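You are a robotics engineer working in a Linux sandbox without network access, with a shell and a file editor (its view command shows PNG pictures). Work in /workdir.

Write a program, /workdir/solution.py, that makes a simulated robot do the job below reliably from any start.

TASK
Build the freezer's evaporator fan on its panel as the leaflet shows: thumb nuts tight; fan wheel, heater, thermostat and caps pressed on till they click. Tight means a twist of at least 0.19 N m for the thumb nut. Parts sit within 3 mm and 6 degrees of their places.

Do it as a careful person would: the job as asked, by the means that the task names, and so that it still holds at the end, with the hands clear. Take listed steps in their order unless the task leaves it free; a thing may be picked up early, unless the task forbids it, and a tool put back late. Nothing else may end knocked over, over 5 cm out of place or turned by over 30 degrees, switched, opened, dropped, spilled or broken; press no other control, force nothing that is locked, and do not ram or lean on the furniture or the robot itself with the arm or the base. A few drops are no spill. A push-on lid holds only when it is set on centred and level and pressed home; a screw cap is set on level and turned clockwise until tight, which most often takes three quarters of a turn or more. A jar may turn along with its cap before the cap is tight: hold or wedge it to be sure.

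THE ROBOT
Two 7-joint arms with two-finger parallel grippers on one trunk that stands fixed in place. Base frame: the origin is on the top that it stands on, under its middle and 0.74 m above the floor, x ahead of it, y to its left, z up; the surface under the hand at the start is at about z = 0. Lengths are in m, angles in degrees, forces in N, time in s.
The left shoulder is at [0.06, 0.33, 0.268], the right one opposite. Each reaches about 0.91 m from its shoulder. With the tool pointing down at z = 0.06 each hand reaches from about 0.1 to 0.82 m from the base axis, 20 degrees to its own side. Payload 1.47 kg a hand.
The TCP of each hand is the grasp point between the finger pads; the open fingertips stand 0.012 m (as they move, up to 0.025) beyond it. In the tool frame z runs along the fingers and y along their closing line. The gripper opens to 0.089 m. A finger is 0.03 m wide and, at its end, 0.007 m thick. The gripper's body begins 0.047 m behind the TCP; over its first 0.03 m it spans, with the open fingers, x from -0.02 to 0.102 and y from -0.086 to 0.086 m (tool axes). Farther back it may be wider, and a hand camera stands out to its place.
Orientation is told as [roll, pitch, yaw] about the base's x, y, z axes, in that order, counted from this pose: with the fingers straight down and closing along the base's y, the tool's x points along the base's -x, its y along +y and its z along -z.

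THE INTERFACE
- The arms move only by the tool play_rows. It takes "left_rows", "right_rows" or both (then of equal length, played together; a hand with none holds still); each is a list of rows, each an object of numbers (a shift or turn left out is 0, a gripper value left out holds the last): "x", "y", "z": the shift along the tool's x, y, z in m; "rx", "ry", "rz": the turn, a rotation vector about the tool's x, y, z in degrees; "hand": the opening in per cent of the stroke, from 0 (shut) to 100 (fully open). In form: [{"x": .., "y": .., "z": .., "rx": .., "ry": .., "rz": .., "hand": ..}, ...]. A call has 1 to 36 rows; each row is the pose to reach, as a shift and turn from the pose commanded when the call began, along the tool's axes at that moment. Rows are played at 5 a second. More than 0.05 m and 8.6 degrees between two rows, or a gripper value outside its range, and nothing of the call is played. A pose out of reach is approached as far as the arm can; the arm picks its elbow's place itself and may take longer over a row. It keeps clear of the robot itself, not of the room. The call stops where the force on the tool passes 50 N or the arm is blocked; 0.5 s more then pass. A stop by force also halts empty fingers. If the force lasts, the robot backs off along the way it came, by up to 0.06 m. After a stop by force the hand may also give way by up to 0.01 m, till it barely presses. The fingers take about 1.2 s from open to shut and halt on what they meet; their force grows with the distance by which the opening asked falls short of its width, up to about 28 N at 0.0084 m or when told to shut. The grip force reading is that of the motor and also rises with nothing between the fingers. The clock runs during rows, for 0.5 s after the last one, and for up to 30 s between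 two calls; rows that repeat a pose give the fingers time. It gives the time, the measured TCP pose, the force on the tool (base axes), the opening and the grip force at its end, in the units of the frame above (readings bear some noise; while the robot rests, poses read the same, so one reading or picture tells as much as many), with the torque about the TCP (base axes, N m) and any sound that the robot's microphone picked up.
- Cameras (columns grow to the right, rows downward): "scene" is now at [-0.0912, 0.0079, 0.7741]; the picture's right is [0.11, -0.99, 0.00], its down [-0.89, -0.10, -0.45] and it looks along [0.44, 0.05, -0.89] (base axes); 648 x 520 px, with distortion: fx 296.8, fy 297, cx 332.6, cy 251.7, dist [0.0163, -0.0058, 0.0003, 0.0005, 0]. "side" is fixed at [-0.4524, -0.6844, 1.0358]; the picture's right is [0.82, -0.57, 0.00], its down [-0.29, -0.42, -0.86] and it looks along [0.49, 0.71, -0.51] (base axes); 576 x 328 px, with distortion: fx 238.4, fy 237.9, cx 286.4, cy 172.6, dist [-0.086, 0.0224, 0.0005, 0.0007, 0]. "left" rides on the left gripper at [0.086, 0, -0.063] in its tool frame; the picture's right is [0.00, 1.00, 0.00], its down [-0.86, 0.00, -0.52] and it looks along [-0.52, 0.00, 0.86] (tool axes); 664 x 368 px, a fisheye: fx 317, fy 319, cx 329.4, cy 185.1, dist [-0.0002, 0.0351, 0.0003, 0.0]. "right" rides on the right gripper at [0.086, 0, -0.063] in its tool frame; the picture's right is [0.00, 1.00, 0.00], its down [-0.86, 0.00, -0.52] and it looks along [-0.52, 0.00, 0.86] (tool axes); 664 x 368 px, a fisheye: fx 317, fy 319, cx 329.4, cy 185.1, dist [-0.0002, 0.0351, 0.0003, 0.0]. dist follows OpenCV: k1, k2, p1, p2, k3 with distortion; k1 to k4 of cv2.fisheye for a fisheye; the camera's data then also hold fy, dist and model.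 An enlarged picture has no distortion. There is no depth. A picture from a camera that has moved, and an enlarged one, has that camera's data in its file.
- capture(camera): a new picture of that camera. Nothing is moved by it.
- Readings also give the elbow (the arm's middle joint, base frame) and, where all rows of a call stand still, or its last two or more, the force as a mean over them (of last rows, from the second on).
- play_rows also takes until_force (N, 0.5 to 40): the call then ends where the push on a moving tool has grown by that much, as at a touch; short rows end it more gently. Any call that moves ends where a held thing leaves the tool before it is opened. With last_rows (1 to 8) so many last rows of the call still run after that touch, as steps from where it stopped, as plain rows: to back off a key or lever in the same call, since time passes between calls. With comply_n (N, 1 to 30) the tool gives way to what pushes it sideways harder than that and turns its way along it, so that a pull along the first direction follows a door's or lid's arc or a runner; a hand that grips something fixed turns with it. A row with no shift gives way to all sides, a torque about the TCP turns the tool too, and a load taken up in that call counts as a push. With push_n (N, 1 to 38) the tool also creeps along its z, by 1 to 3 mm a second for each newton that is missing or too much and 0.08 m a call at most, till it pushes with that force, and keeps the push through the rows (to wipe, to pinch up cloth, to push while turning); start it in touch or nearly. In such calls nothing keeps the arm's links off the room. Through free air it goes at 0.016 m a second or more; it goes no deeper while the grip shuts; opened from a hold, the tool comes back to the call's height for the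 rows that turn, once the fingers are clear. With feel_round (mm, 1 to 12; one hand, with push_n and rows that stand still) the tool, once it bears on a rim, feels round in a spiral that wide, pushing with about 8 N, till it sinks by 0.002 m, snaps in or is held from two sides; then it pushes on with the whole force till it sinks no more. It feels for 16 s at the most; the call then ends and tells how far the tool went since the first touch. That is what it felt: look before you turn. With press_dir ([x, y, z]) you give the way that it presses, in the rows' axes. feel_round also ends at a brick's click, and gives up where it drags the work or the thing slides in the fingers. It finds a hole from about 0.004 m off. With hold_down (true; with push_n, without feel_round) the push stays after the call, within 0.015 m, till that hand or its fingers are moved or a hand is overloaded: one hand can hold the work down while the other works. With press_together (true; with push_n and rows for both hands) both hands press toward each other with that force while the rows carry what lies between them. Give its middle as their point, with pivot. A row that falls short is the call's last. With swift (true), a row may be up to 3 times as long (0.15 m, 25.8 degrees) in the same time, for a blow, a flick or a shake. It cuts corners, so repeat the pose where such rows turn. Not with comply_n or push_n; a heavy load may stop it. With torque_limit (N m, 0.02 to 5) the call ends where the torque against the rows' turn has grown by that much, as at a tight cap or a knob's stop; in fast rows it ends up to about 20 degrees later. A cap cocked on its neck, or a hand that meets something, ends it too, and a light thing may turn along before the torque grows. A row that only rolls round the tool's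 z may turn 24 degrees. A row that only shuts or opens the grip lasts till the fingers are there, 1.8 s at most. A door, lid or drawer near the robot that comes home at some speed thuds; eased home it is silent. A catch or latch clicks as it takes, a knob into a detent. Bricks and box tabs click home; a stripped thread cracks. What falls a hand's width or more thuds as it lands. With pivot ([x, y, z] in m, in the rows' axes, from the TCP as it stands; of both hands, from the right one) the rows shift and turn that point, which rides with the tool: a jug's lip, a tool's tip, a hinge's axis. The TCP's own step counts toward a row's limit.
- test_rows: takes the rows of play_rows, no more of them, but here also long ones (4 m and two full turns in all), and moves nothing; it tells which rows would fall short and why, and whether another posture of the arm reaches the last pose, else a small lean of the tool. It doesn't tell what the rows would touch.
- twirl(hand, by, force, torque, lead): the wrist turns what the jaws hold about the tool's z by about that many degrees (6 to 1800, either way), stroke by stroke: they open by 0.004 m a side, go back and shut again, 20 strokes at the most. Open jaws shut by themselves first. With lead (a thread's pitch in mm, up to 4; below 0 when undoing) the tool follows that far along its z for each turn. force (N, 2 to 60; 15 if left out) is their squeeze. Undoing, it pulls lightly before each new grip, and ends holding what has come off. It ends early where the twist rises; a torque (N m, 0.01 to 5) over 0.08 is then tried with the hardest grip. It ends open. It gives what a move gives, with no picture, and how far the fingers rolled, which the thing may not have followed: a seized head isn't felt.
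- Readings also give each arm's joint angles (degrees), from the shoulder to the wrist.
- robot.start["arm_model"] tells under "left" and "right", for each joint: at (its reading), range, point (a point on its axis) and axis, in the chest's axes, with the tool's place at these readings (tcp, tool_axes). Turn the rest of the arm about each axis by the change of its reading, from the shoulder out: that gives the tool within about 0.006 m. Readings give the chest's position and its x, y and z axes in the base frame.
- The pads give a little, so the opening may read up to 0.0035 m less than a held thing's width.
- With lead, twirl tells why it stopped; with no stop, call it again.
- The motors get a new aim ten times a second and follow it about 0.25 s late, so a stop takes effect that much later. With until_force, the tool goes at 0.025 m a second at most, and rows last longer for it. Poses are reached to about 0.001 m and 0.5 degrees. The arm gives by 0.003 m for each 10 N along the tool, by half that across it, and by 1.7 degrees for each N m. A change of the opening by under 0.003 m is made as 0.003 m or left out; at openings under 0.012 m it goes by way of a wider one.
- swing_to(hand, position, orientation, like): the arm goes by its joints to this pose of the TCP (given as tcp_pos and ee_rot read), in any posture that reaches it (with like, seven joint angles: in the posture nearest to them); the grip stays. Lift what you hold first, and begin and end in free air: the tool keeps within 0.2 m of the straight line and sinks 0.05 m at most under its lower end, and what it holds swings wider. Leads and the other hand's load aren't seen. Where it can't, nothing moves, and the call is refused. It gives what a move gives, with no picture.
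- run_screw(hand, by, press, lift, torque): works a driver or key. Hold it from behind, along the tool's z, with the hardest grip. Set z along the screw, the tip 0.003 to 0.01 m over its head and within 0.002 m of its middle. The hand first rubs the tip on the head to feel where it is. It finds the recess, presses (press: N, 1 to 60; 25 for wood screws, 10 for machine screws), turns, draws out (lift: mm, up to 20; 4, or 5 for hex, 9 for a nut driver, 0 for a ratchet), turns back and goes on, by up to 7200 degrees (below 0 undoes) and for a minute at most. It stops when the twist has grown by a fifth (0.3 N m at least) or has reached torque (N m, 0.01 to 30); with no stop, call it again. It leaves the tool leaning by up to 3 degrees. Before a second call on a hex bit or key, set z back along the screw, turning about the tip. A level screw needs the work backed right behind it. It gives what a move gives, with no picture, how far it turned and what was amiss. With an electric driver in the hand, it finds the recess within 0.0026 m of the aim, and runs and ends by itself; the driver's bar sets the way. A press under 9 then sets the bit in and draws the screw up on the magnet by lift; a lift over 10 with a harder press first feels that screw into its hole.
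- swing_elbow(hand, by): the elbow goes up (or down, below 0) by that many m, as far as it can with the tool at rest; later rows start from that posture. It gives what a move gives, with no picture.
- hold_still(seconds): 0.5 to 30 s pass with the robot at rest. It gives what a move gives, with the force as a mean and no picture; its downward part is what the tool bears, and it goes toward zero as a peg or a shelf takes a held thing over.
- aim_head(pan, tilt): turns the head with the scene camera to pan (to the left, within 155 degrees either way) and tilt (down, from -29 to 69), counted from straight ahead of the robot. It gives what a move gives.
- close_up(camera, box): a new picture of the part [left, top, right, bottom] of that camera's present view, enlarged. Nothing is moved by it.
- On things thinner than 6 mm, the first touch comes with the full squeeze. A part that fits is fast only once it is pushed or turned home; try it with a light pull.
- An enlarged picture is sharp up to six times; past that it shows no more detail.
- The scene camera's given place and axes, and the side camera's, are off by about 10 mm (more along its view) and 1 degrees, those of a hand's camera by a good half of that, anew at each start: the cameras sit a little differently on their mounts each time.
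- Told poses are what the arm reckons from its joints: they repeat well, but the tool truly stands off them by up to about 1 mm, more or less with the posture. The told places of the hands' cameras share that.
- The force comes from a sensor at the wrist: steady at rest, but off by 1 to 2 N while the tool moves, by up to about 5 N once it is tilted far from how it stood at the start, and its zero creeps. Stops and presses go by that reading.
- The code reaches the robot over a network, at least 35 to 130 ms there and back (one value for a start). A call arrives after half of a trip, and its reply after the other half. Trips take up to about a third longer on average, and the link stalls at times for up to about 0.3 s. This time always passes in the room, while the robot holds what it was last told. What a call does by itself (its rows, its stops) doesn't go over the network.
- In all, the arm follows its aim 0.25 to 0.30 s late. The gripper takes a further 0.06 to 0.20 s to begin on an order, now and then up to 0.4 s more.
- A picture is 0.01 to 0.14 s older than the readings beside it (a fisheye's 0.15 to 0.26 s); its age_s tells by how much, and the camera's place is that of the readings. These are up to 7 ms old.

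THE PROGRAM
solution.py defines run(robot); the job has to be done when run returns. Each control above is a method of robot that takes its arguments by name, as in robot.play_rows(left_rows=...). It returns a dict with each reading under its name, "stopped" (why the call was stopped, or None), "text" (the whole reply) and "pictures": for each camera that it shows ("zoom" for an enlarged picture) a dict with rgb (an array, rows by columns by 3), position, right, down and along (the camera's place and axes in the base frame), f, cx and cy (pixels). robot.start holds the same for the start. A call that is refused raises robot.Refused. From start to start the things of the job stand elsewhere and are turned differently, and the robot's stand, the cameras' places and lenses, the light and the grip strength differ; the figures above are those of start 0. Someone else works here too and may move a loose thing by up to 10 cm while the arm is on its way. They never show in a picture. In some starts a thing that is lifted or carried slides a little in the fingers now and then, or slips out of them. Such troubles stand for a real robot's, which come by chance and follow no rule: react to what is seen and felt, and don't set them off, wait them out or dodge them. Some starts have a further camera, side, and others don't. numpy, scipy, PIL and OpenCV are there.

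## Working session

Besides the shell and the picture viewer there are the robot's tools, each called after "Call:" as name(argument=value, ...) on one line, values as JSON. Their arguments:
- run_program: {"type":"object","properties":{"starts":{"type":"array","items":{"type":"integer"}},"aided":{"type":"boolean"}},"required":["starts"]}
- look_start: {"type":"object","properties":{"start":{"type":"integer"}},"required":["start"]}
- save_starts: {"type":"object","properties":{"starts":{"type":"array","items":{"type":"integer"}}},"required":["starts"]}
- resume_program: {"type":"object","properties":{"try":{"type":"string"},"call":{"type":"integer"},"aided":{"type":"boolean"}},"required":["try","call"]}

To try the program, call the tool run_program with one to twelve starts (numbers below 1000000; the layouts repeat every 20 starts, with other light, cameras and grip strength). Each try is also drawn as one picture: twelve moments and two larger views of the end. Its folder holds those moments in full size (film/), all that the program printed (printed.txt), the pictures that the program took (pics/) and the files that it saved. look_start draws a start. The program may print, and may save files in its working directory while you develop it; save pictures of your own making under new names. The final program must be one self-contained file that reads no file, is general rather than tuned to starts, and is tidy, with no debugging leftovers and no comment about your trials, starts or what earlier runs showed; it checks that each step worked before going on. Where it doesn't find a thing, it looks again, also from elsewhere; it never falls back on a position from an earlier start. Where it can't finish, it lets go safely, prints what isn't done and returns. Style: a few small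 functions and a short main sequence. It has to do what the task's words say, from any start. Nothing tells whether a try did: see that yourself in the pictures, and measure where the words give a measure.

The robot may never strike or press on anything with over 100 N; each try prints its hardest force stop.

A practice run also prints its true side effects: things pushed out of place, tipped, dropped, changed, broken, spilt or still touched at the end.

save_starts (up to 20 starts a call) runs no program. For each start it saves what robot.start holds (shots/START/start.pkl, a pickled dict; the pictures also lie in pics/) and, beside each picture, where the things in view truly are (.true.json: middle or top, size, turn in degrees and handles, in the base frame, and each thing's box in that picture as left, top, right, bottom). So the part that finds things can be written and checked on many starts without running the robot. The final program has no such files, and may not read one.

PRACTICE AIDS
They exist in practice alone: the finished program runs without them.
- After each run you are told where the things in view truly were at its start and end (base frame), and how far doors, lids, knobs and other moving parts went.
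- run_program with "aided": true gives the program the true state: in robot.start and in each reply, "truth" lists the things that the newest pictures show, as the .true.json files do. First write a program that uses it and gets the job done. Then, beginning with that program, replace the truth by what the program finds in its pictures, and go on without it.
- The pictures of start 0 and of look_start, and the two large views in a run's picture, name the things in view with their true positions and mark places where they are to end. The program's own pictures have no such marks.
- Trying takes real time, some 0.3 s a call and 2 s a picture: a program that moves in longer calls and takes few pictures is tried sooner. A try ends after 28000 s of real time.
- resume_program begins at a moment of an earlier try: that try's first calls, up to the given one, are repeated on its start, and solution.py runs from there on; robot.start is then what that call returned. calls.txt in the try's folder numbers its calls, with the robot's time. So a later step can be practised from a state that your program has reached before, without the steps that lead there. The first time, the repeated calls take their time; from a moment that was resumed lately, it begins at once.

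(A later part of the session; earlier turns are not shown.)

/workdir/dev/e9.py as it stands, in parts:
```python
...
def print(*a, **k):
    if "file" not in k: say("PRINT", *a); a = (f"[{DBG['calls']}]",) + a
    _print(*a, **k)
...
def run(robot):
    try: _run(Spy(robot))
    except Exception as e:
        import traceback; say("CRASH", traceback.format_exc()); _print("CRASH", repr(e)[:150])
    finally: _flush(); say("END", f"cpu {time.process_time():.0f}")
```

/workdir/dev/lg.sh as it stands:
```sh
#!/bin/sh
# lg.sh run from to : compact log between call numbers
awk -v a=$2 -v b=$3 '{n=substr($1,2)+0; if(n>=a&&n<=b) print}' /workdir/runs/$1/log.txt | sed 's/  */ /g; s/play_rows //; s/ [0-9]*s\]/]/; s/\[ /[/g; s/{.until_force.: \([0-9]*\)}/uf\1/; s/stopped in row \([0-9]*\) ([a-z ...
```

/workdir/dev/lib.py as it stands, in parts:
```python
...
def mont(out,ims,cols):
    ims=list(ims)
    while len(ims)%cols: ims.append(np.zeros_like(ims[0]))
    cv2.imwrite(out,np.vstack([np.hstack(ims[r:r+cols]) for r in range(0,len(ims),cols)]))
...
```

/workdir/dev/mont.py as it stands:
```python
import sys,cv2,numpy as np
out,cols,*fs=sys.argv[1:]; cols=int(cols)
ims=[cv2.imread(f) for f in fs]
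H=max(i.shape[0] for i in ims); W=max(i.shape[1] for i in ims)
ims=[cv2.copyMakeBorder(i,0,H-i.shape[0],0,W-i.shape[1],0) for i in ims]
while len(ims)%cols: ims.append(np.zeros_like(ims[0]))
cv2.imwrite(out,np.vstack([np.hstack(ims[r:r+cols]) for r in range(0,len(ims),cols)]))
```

```bash
cd /workdir; sh dev/lg.sh 031_start0 44 60 170; sh dev/lg.sh 031_start0 154 174 170; python3 dev/mont.py viz/a.png 3 runs/031_start0/v00{48,53,55}.jpg $(ls runs/031_start0/v01[5-7]*.jpg | sed -n '2,7p')
```

```text
[45] swing_to [329.8 199.2 245.1] [-0.1, -0.1, 90.0] F [0.1, 0.4, 0.8] gap 23.9 [26 -35 0 145 0 70 -64]
[47] swing_to [419.8 330.3 245.2] [0.1, 0.2, -179.9] F [0.2, 0.2, 0.4] gap 23.9 [0 -22 0 136 0 66 0]
[48] SEEN spacer lean -30 period 180 0.76@[410. 403. 3.] 0.76@[410. 403. 3.]
[48] PRINT EXP spacer 0 [(-30, 180, [410.0, 403.0, 3.0], 0)]
[49] swing_to [402.3 399.4 244.5] [-0.1, -30.0, 26.3] F [0.3, 0.7, 0.1] gap 23.9 [-19 -47 12 163 1 35 -163]
[50] CROWD 29
[52] [402.4 399.4 244.6] [-0.1, -30.0, 26.3] F [0.3, 0.6, 0.2] gap 23.9 
[53] [402.9 399.3 73. ] [0.0, -29.9, 26.3] F [-0.1, 0.3, 0.2] gap 23.9 
[54] fit spacer~ 0.60/253 [410.56 401.67 5.12 -0. 0. 24.17] d [0.41 -1.67 1.85 -0. 0. -2.07]
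[55] uf6 [402.6 398.1 35.3] [-0.3, -30.0, 24.3] F [-0.7, 1.2, 1.3] gap 23.9 
[56] [402.6 398.9 35. ] [0.0, -30.0, 24.1] F [1.1, -0.3, 1.0] gap 18.5 
[57] [403.3 397.9 35.7] [0.0, -30.0, 24.1] F [-0.1, 0.5, 0.5] gap 19.5 
[58] [403. 398.3 60. ] [0.1, -29.9, 24.1] F [0.2, 0.7, 0.3] gap 19.5 
[58] PRINT spacer: the fingers missed the part
[59] [402.7 397.8 244.6] [0.0, -30.2, 24.1] F [0.0, 0.3, 0.5] gap 19.5 
[154] SEEN thumb nut lean 0 period 30 0.83@[311. 462. 3.] 0.78@[237. 451. 4.] 0.78@[237. 451. 4.]
[154] SEEN thumb nut lean -20 period 30 0.84@[311. 462. 3.] 0.76@[236. 451. 4.] 0.76@[236. 451. 4.]
[154] PRINT EXP thumb nut 0 [(-20, 30, [311.0, 462.0, 3.0], 0), (0, 30, [237.0, 451.0, 4.0], 0)]
[155] swing_to [311.7 466.8 245.3] [-0.2, -20.0, -98.8] F [-0.2, 0.5, 0.2] gap 35.6 [0 -30 -33 138 0 81 53]
[156] CROWD 26
[158] [311.6 466.5 245.2] [-0.1, -19.9, -98.9] F [-0.2, 0.4, 0.2] gap 35.6 
[159] [311.5 466.6 75.3] [0.1, -20.2, -105.2] F [-0.2, 0.1, 0.5] gap 35.6 
[160] fit thumb nut~ 0.96/239 [310.28 461.22 3.42 -0.02 0.04 12.98] d [-0.08 -0.46 -0.34 -0.02 0.03 -1.73]
[161] uf6 [311.8 465.7 34.6] [0.2, -20.1, -106.8] F [0.3, 0.8, 1.2] gap 35.6 
[162] [311.8 465.8 35. ] [0.1, -20.1, -107.2] F [0.1, 0.1, 2.1] gap 25.5 
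[163] fit thumb nut~ 0.85/259 [310.68 461.24 3.85 -0.04 -0.24 13.24] d [0.39 0.03 0.42 0.01 -0.28 0.26]
[164] uf9 [311.4 465.1 55. ] [0.2, -20.1, -107.3] F [0.1, 0.1, -0.3] gap 25.5 
[165] [311.1 465.4 244.9] [-0.2, -20.0, -107.0] F [-0.3, 0.5, -0.1] gap 25.5 
[166] swing_to [283.3 480.9 245.2] [0.4, 60.0, 106.4] F [0.2, 0.6, -0.3] gap 25.5 [26 -64 -77 136 -3 87 -99]
[167] CROWD 245
[168] [282.8 480.9 58.3] [0.4, 59.9, 106.4] F [0.4, 0.6, 0.3] gap 25.5 
[169] uf4 [283.7 480.6 31. ] [0.4, 60.0, 106.4] F [0.1, -0.1, 0.8] gap 25.5 r17 TOUCH
[170] [283.5 480.3 31.3] [0.3, 60.0, 106.3] F [0.4, -1.2, 1.6] gap 31.2 
[171] [282.7 481. 55.9] [0.3, 59.9, 106.4] F [0.1, 0.3, 0.1] gap 31.7 
[172] [282.5 480.5 245.4] [0.3, 59.9, 106.4] F [-0.1, 0.3, 0.2] gap 31.7 
[173] swing_to [291.3 452.3 244.7] [-0.1, -0.1, 179.9] F [0.2, 0.3, 0.4] gap 31.7 [-28 -44 0 150 0 73 -28]
[174] SEEN thumb nut lean 0 period 30 0.77@[294. 446. 4.]
[174] SEEN thumb nut lean -20 period 30 0.78@[293. 446. 4.]
[174] PRINT EXP thumb nut 1 [(0, 30, [238.0, 450.0, 4.0], 0), (-20, 30, [293.0, 446.0, 4.0], 0)][ WARN:0@0.011] global loadsave.cpp:275 findDecoder imread_('runs/031_start0/v0053.jpg'): can't open/read file: check file path/integrity
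[ WARN:0@0.011] global loadsave.cpp:275 findDecoder imread_('runs/031_start0/v0055.jpg'): can't open/read file: check file path/integrity
Traceback (most recent call last):
  File "/workdir/dev/mont.py", line 4, in <module>
    H=max(i.shape[0] for i in ims); W=max(i.shape[1] for i in ims)
  File "/workdir/dev/mont.py", line 4, in <genexpr>
    H=max(i.shape[0] for i in ims); W=max(i.shape[1] for i in ims)
          ^^^^^^^
AttributeError: 'NoneType' object has no attribute 'shape'
```

```bash
cd /workdir; R=runs/031_start0; python3 dev/mont.py viz/a.png 3 $R/v00{42,48,54}.jpg $R/v01{60,63,74}.jpg 2>&1 || ls $R/v00[3-6]*.jpg
```

```text
(no output)
```

View /workdir/viz/a.png

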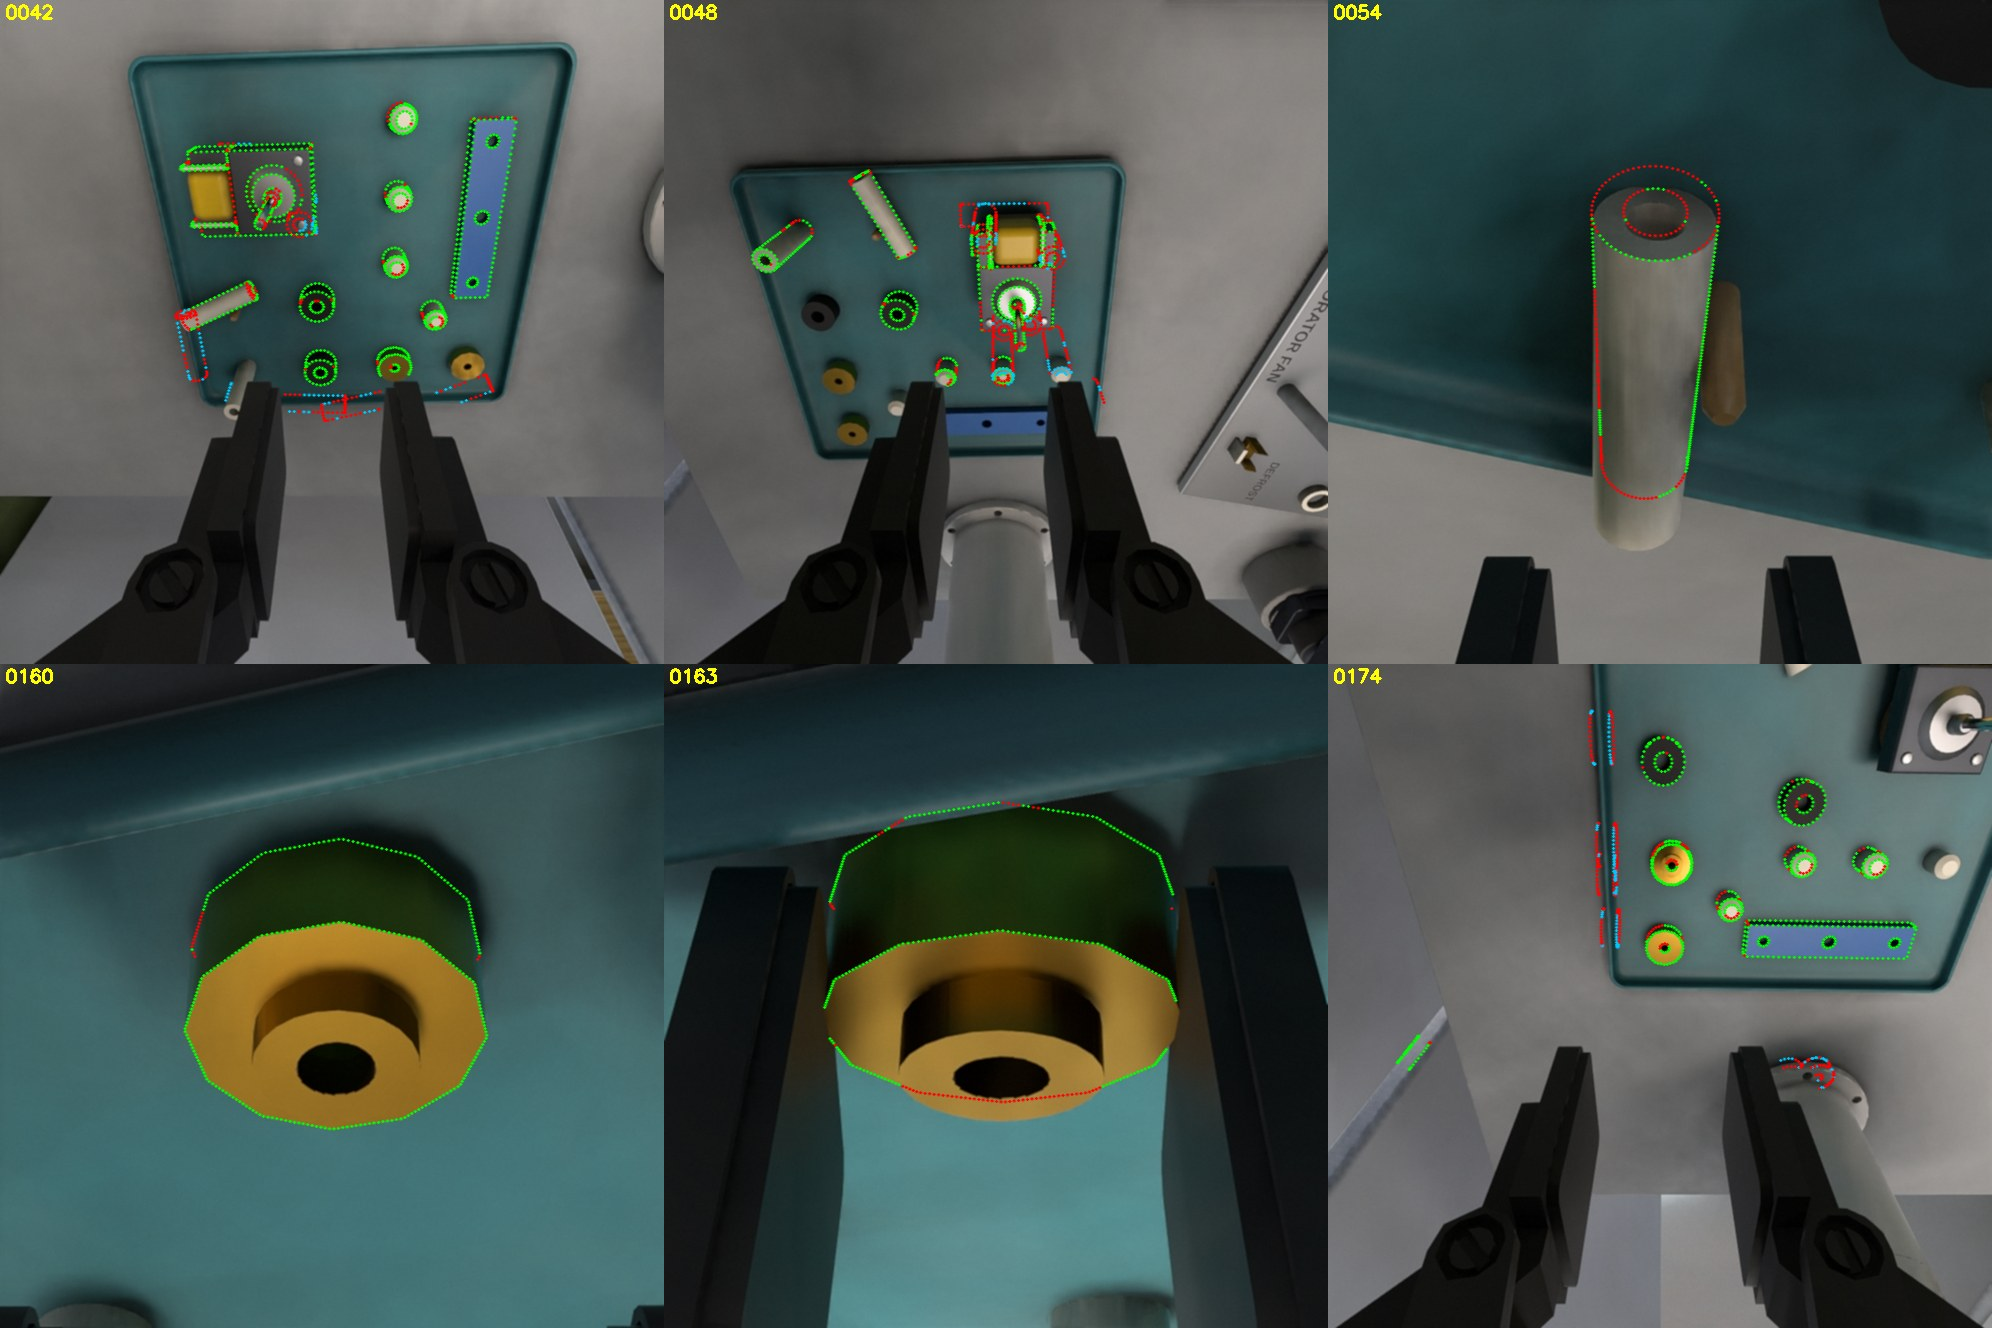

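```bash
cd /workdir; R=runs/031_start3; grep -n "=====\|SEEN" $R/log.txt | sed 's/  */ /g' | cut -c1-150 | head -70; ls $R/*d.pkl
```

```text
8:[13 39s] SEEN guard lean 0 period 90 0.89@[ 376. -240. 6.]
9:[13 39s] SEEN heater lean 0 period 180 0.76@[ 369. -382. 11.]
10:[13 39s] SEEN fan wheel lean 0 period 90 0.93@[ 220. -215. 5.] 0.94@[ 220. -215. 4.]
11:[13 39s] SEEN thermostat lean 0 period 0 0.87@[ 341. -347. 4.]
12:[13 39s] SEEN grommet lean 0 period 0 0.98@[ 185. -298. 4.] 0.97@[ 252. -381. 4.] 0.98@[ 239. -333. 4.] 0.95@[ 222. -300. 4.] 0.98@[ 239. -334. 4.]
19:[24 83s] SEEN strap lean 0 period 180 0.95@[221. 303. 4.]
20:[24 83s] SEEN motor lean 0 period 360 0.72@[353. 296. 7.]
21:[24 83s] SEEN thumb nut lean 0 period 30 0.87@[201. 416. 4.] 0.87@[256. 424. 4.]
22:[24 83s] SEEN bush lean 0 period 0 0.92@[313. 435. 4.] 0.89@[321. 378. 4.] 0.89@[321. 378. 4.]
23:[24 83s] SEEN cap lean 0 period 0 0.88@[283. 251. 4.] 0.89@[277. 295. 4.] 0.84@[271. 340. 4.] 0.80@[235. 377. 4.] 0.80@[235. 377. 4.]
24:[24 83s] SEEN spacer lean 0 period 0 0.96@[372. 445. 4.] 0.97@[380. 391. 4.]
26:[24 83s] ===== 0 spacer
43:[44 129s] SEEN spacer lean -30 period 180 0.84@[366. 411. 4.]
54:[56 155s] SEEN bush lean 0 period 0 0.88@[320. 375. 4.]
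55:[56 155s] SEEN spacer lean -30 period 180 0.87@[366. 409. 4.] 0.85@[366. 409. 4.]
66:[68 179s] SEEN bush lean 0 period 0 0.88@[320. 377. 4.]
78:[89 242s] SEEN spacer lean -30 period 180 0.78@[207. 109. 12.]
85:[96 259s] SEEN thumb nut lean 0 period 30 0.87@[256. 423. 4.]
98:[119 326s] SEEN spacer lean -30 period 180 0.78@[207. 109. 12.]
105:[126 343s] SEEN thumb nut lean 0 period 30 0.85@[256. 423. 4.]
107:[128 348s] SEEN bush lean 0 period 0 0.88@[320. 376. 4.]
120:[149 406s] ===== 2 bush
124:[153 416s] SEEN thumb nut lean 0 period 30 0.78@[256. 423. 4.]
140:[172 457s] SEEN bush lean -20 period 180 0.84@[368. 400. 4.]
148:[182 488s] SEEN bush lean -20 period 180 0.87@[369. 402. 4.]
162:[203 555s] SEEN bush lean -20 period 180 0.75@[ 284. -572. 4.] 0.79@[ 390. -579. 4.]
170:[213 589s] SEEN bush lean -20 period 180 0.80@[ 390. -576. 4.]
181:[229 643s] SEEN bush lean -20 period 180 0.95@[177. 217. 4.]
197:[244 671s] SEEN strap lean 0 period 180 0.97@[223. 300. 5.]
198:[244 671s] SEEN bush lean -20 period 180 0.85@[299. 385. 4.]
199:[244 671s] SEEN cap lean 0 period 0 0.89@[280. 293. 4.]
201:[244 671s] ===== 6 thumb nut
204:[247 682s] SEEN thumb nut lean 0 period 30 0.94@[256. 423. 3.]
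222:[265 714s] SEEN thumb nut lean 0 period 30 0.85@[223. 424. 3.]
223:[265 714s] SEEN thumb nut lean -20 period 30 0.81@[222. 424. 4.]
225:[265 714s] ===== 16 cap
233:[273 734s] SEEN cap lean 0 period 0 0.72@[284. 251. 4.]
256:[301 803s] SEEN bush lean -20 period 180 0.77@[480. 230. 4.]
266:[316 868s] ===== 3 motor
270:[320 879s] SEEN thumb nut lean 0 period 30 0.83@[256. 423. 4.]
271:[320 879s] SEEN thumb nut lean -20 period 30 0.76@[255. 426. 4.]
287:[339 946s] SEEN cap lean -20 period 360 0.80@[260. 366. 4.]
294:[350 1031s] SEEN bush lean -20 period 180 0.77@[ 219. -585. 4.]
300:[358 1099s] ===== 9 thermostat
315:[374 1151s] SEEN thermostat lean 0 period 0 0.91@[ 339. -316. 4.] 0.91@[ 339. -316. 4.]
317:[374 1151s] ===== 11 grommet
325:[382 1179s] SEEN cap lean -20 period 360 0.75@[ 99. -292. 4.]
352:[417 1348s] SEEN thumb nut lean 0 period 30 0.89@[254. 422. 4.] 0.85@[222. 424. 4.]
353:[417 1348s] SEEN thumb nut lean -20 period 30 0.79@[253. 425. 4.] 0.81@[221. 426. 4.]
354:[417 1348s] SEEN cap lean 0 period 0 0.86@[282. 250. 4.]
360:[425 1404s] ===== 8 fan wheel
386:[452 1476s] SEEN fan wheel lean 0 period 90 0.90@[ 221. -215. 5.]
387:[452 1476s] SEEN cap lean 0 period 0 0.71@[ 313. -178. 4.]
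418:[482 1555s] SEEN fan wheel lean 0 period 90 0.91@[ 222. -215. 4.]
419:[482 1555s] SEEN cap lean 0 period 0 0.73@[ 313. -178. 4.]
420:[482 1555s] ===== 10 heater
435:[498 1602s] SEEN heater lean 0 period 180 0.78@[ 368. -384. 10.]
runs/031_start3/s_0d.pkl
runs/031_start3/s_10d.pkl
runs/031_start3/s_11d.pkl
runs/031_start3/s_16d.pkl
runs/031_start3/s_2d.pkl
runs/031_start3/s_3d.pkl
runs/031_start3/s_6d.pkl
runs/031_start3/s_8d.pkl
runs/031_start3/s_9d.pkl
```

```bash
cd /workdir; R=runs/031_start3; python3 - <<'EOF'
import glob,subprocess
R='runs/031_start3'
fs=sorted(glob.glob(R+'/v*.jpg')); n=[int(f[-8:-4]) for f in fs]
pick=[50,165,175,203,229,282,331,391,387]
out=[fs[min(range(len(n)),key=lambda i:abs(n[i]-p)+(.5 if n[i]<p else 0))] for p in pick]; print(out)
subprocess.run(['python3','dev/mont.py','viz/a.png','3']+out)
EOF
sh dev/lg.sh 031_start3 325 334 150
```

```text
['runs/031_start3/v0050.jpg', 'runs/031_start3/v0166.jpg', 'runs/031_start3/v0175.jpg', 'runs/031_start3/v0203.jpg', 'runs/031_start3/v0229.jpg', 'runs/031_start3/v0279.jpg', 'runs/031_start3/v0333.jpg', 'runs/031_start3/v0388.jpg', 'runs/031_start3/v0388.jpg']
[325] [352.5 295.7 85.5] [0.0, 0.0, 98.2] F [-1.1, -0.2, 0.4] gap 4.8 
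[326] fit motor 0.72/466 [352.16 295.32 6.75 -0.13 0.31 -82.12] d [-0.63 -0.2 -0.43 0.03 0.14 -0.07]
[327] uf9 [352.9 295.8 105.4] [0.0, 0.0, 98.2] F [0.1, -0.5, -4.4] gap 4.8 
[328] [353. 295.3 245.3] [0.1, 0.0, 97.8] F [-0.3, -0.1, -3.5] gap 4.8 
[329] [352.7 295.2 189.6] [0.1, 0.0, 97.8] F [-0.2, -0.3, -3.7] gap 4.8 
[330] [353. 295.2 190.1] [0.1, 0.0, 97.8] F [-0.2, -0.5, 0.0] gap 14.9 
[331] [352.9 295.4 245.1] [0.1, 0.0, 97.8] F [-0.4, -0.6, 0.0] gap 14.9 
[332] swing_to [353. 295.3 244.8] [-0.1, 0.0, 179.9] F [-0.5, -0.4, 0.0] gap 14.9 [6 -36 0 146 0 70 7]
[334] swing_to [330.3 329.9 244.9] [0.2, 0.2, 90.1] F [-0.1, -0.4, -0.2] gap 14.9 [1 -42 -1 149 0 72 -89]
```

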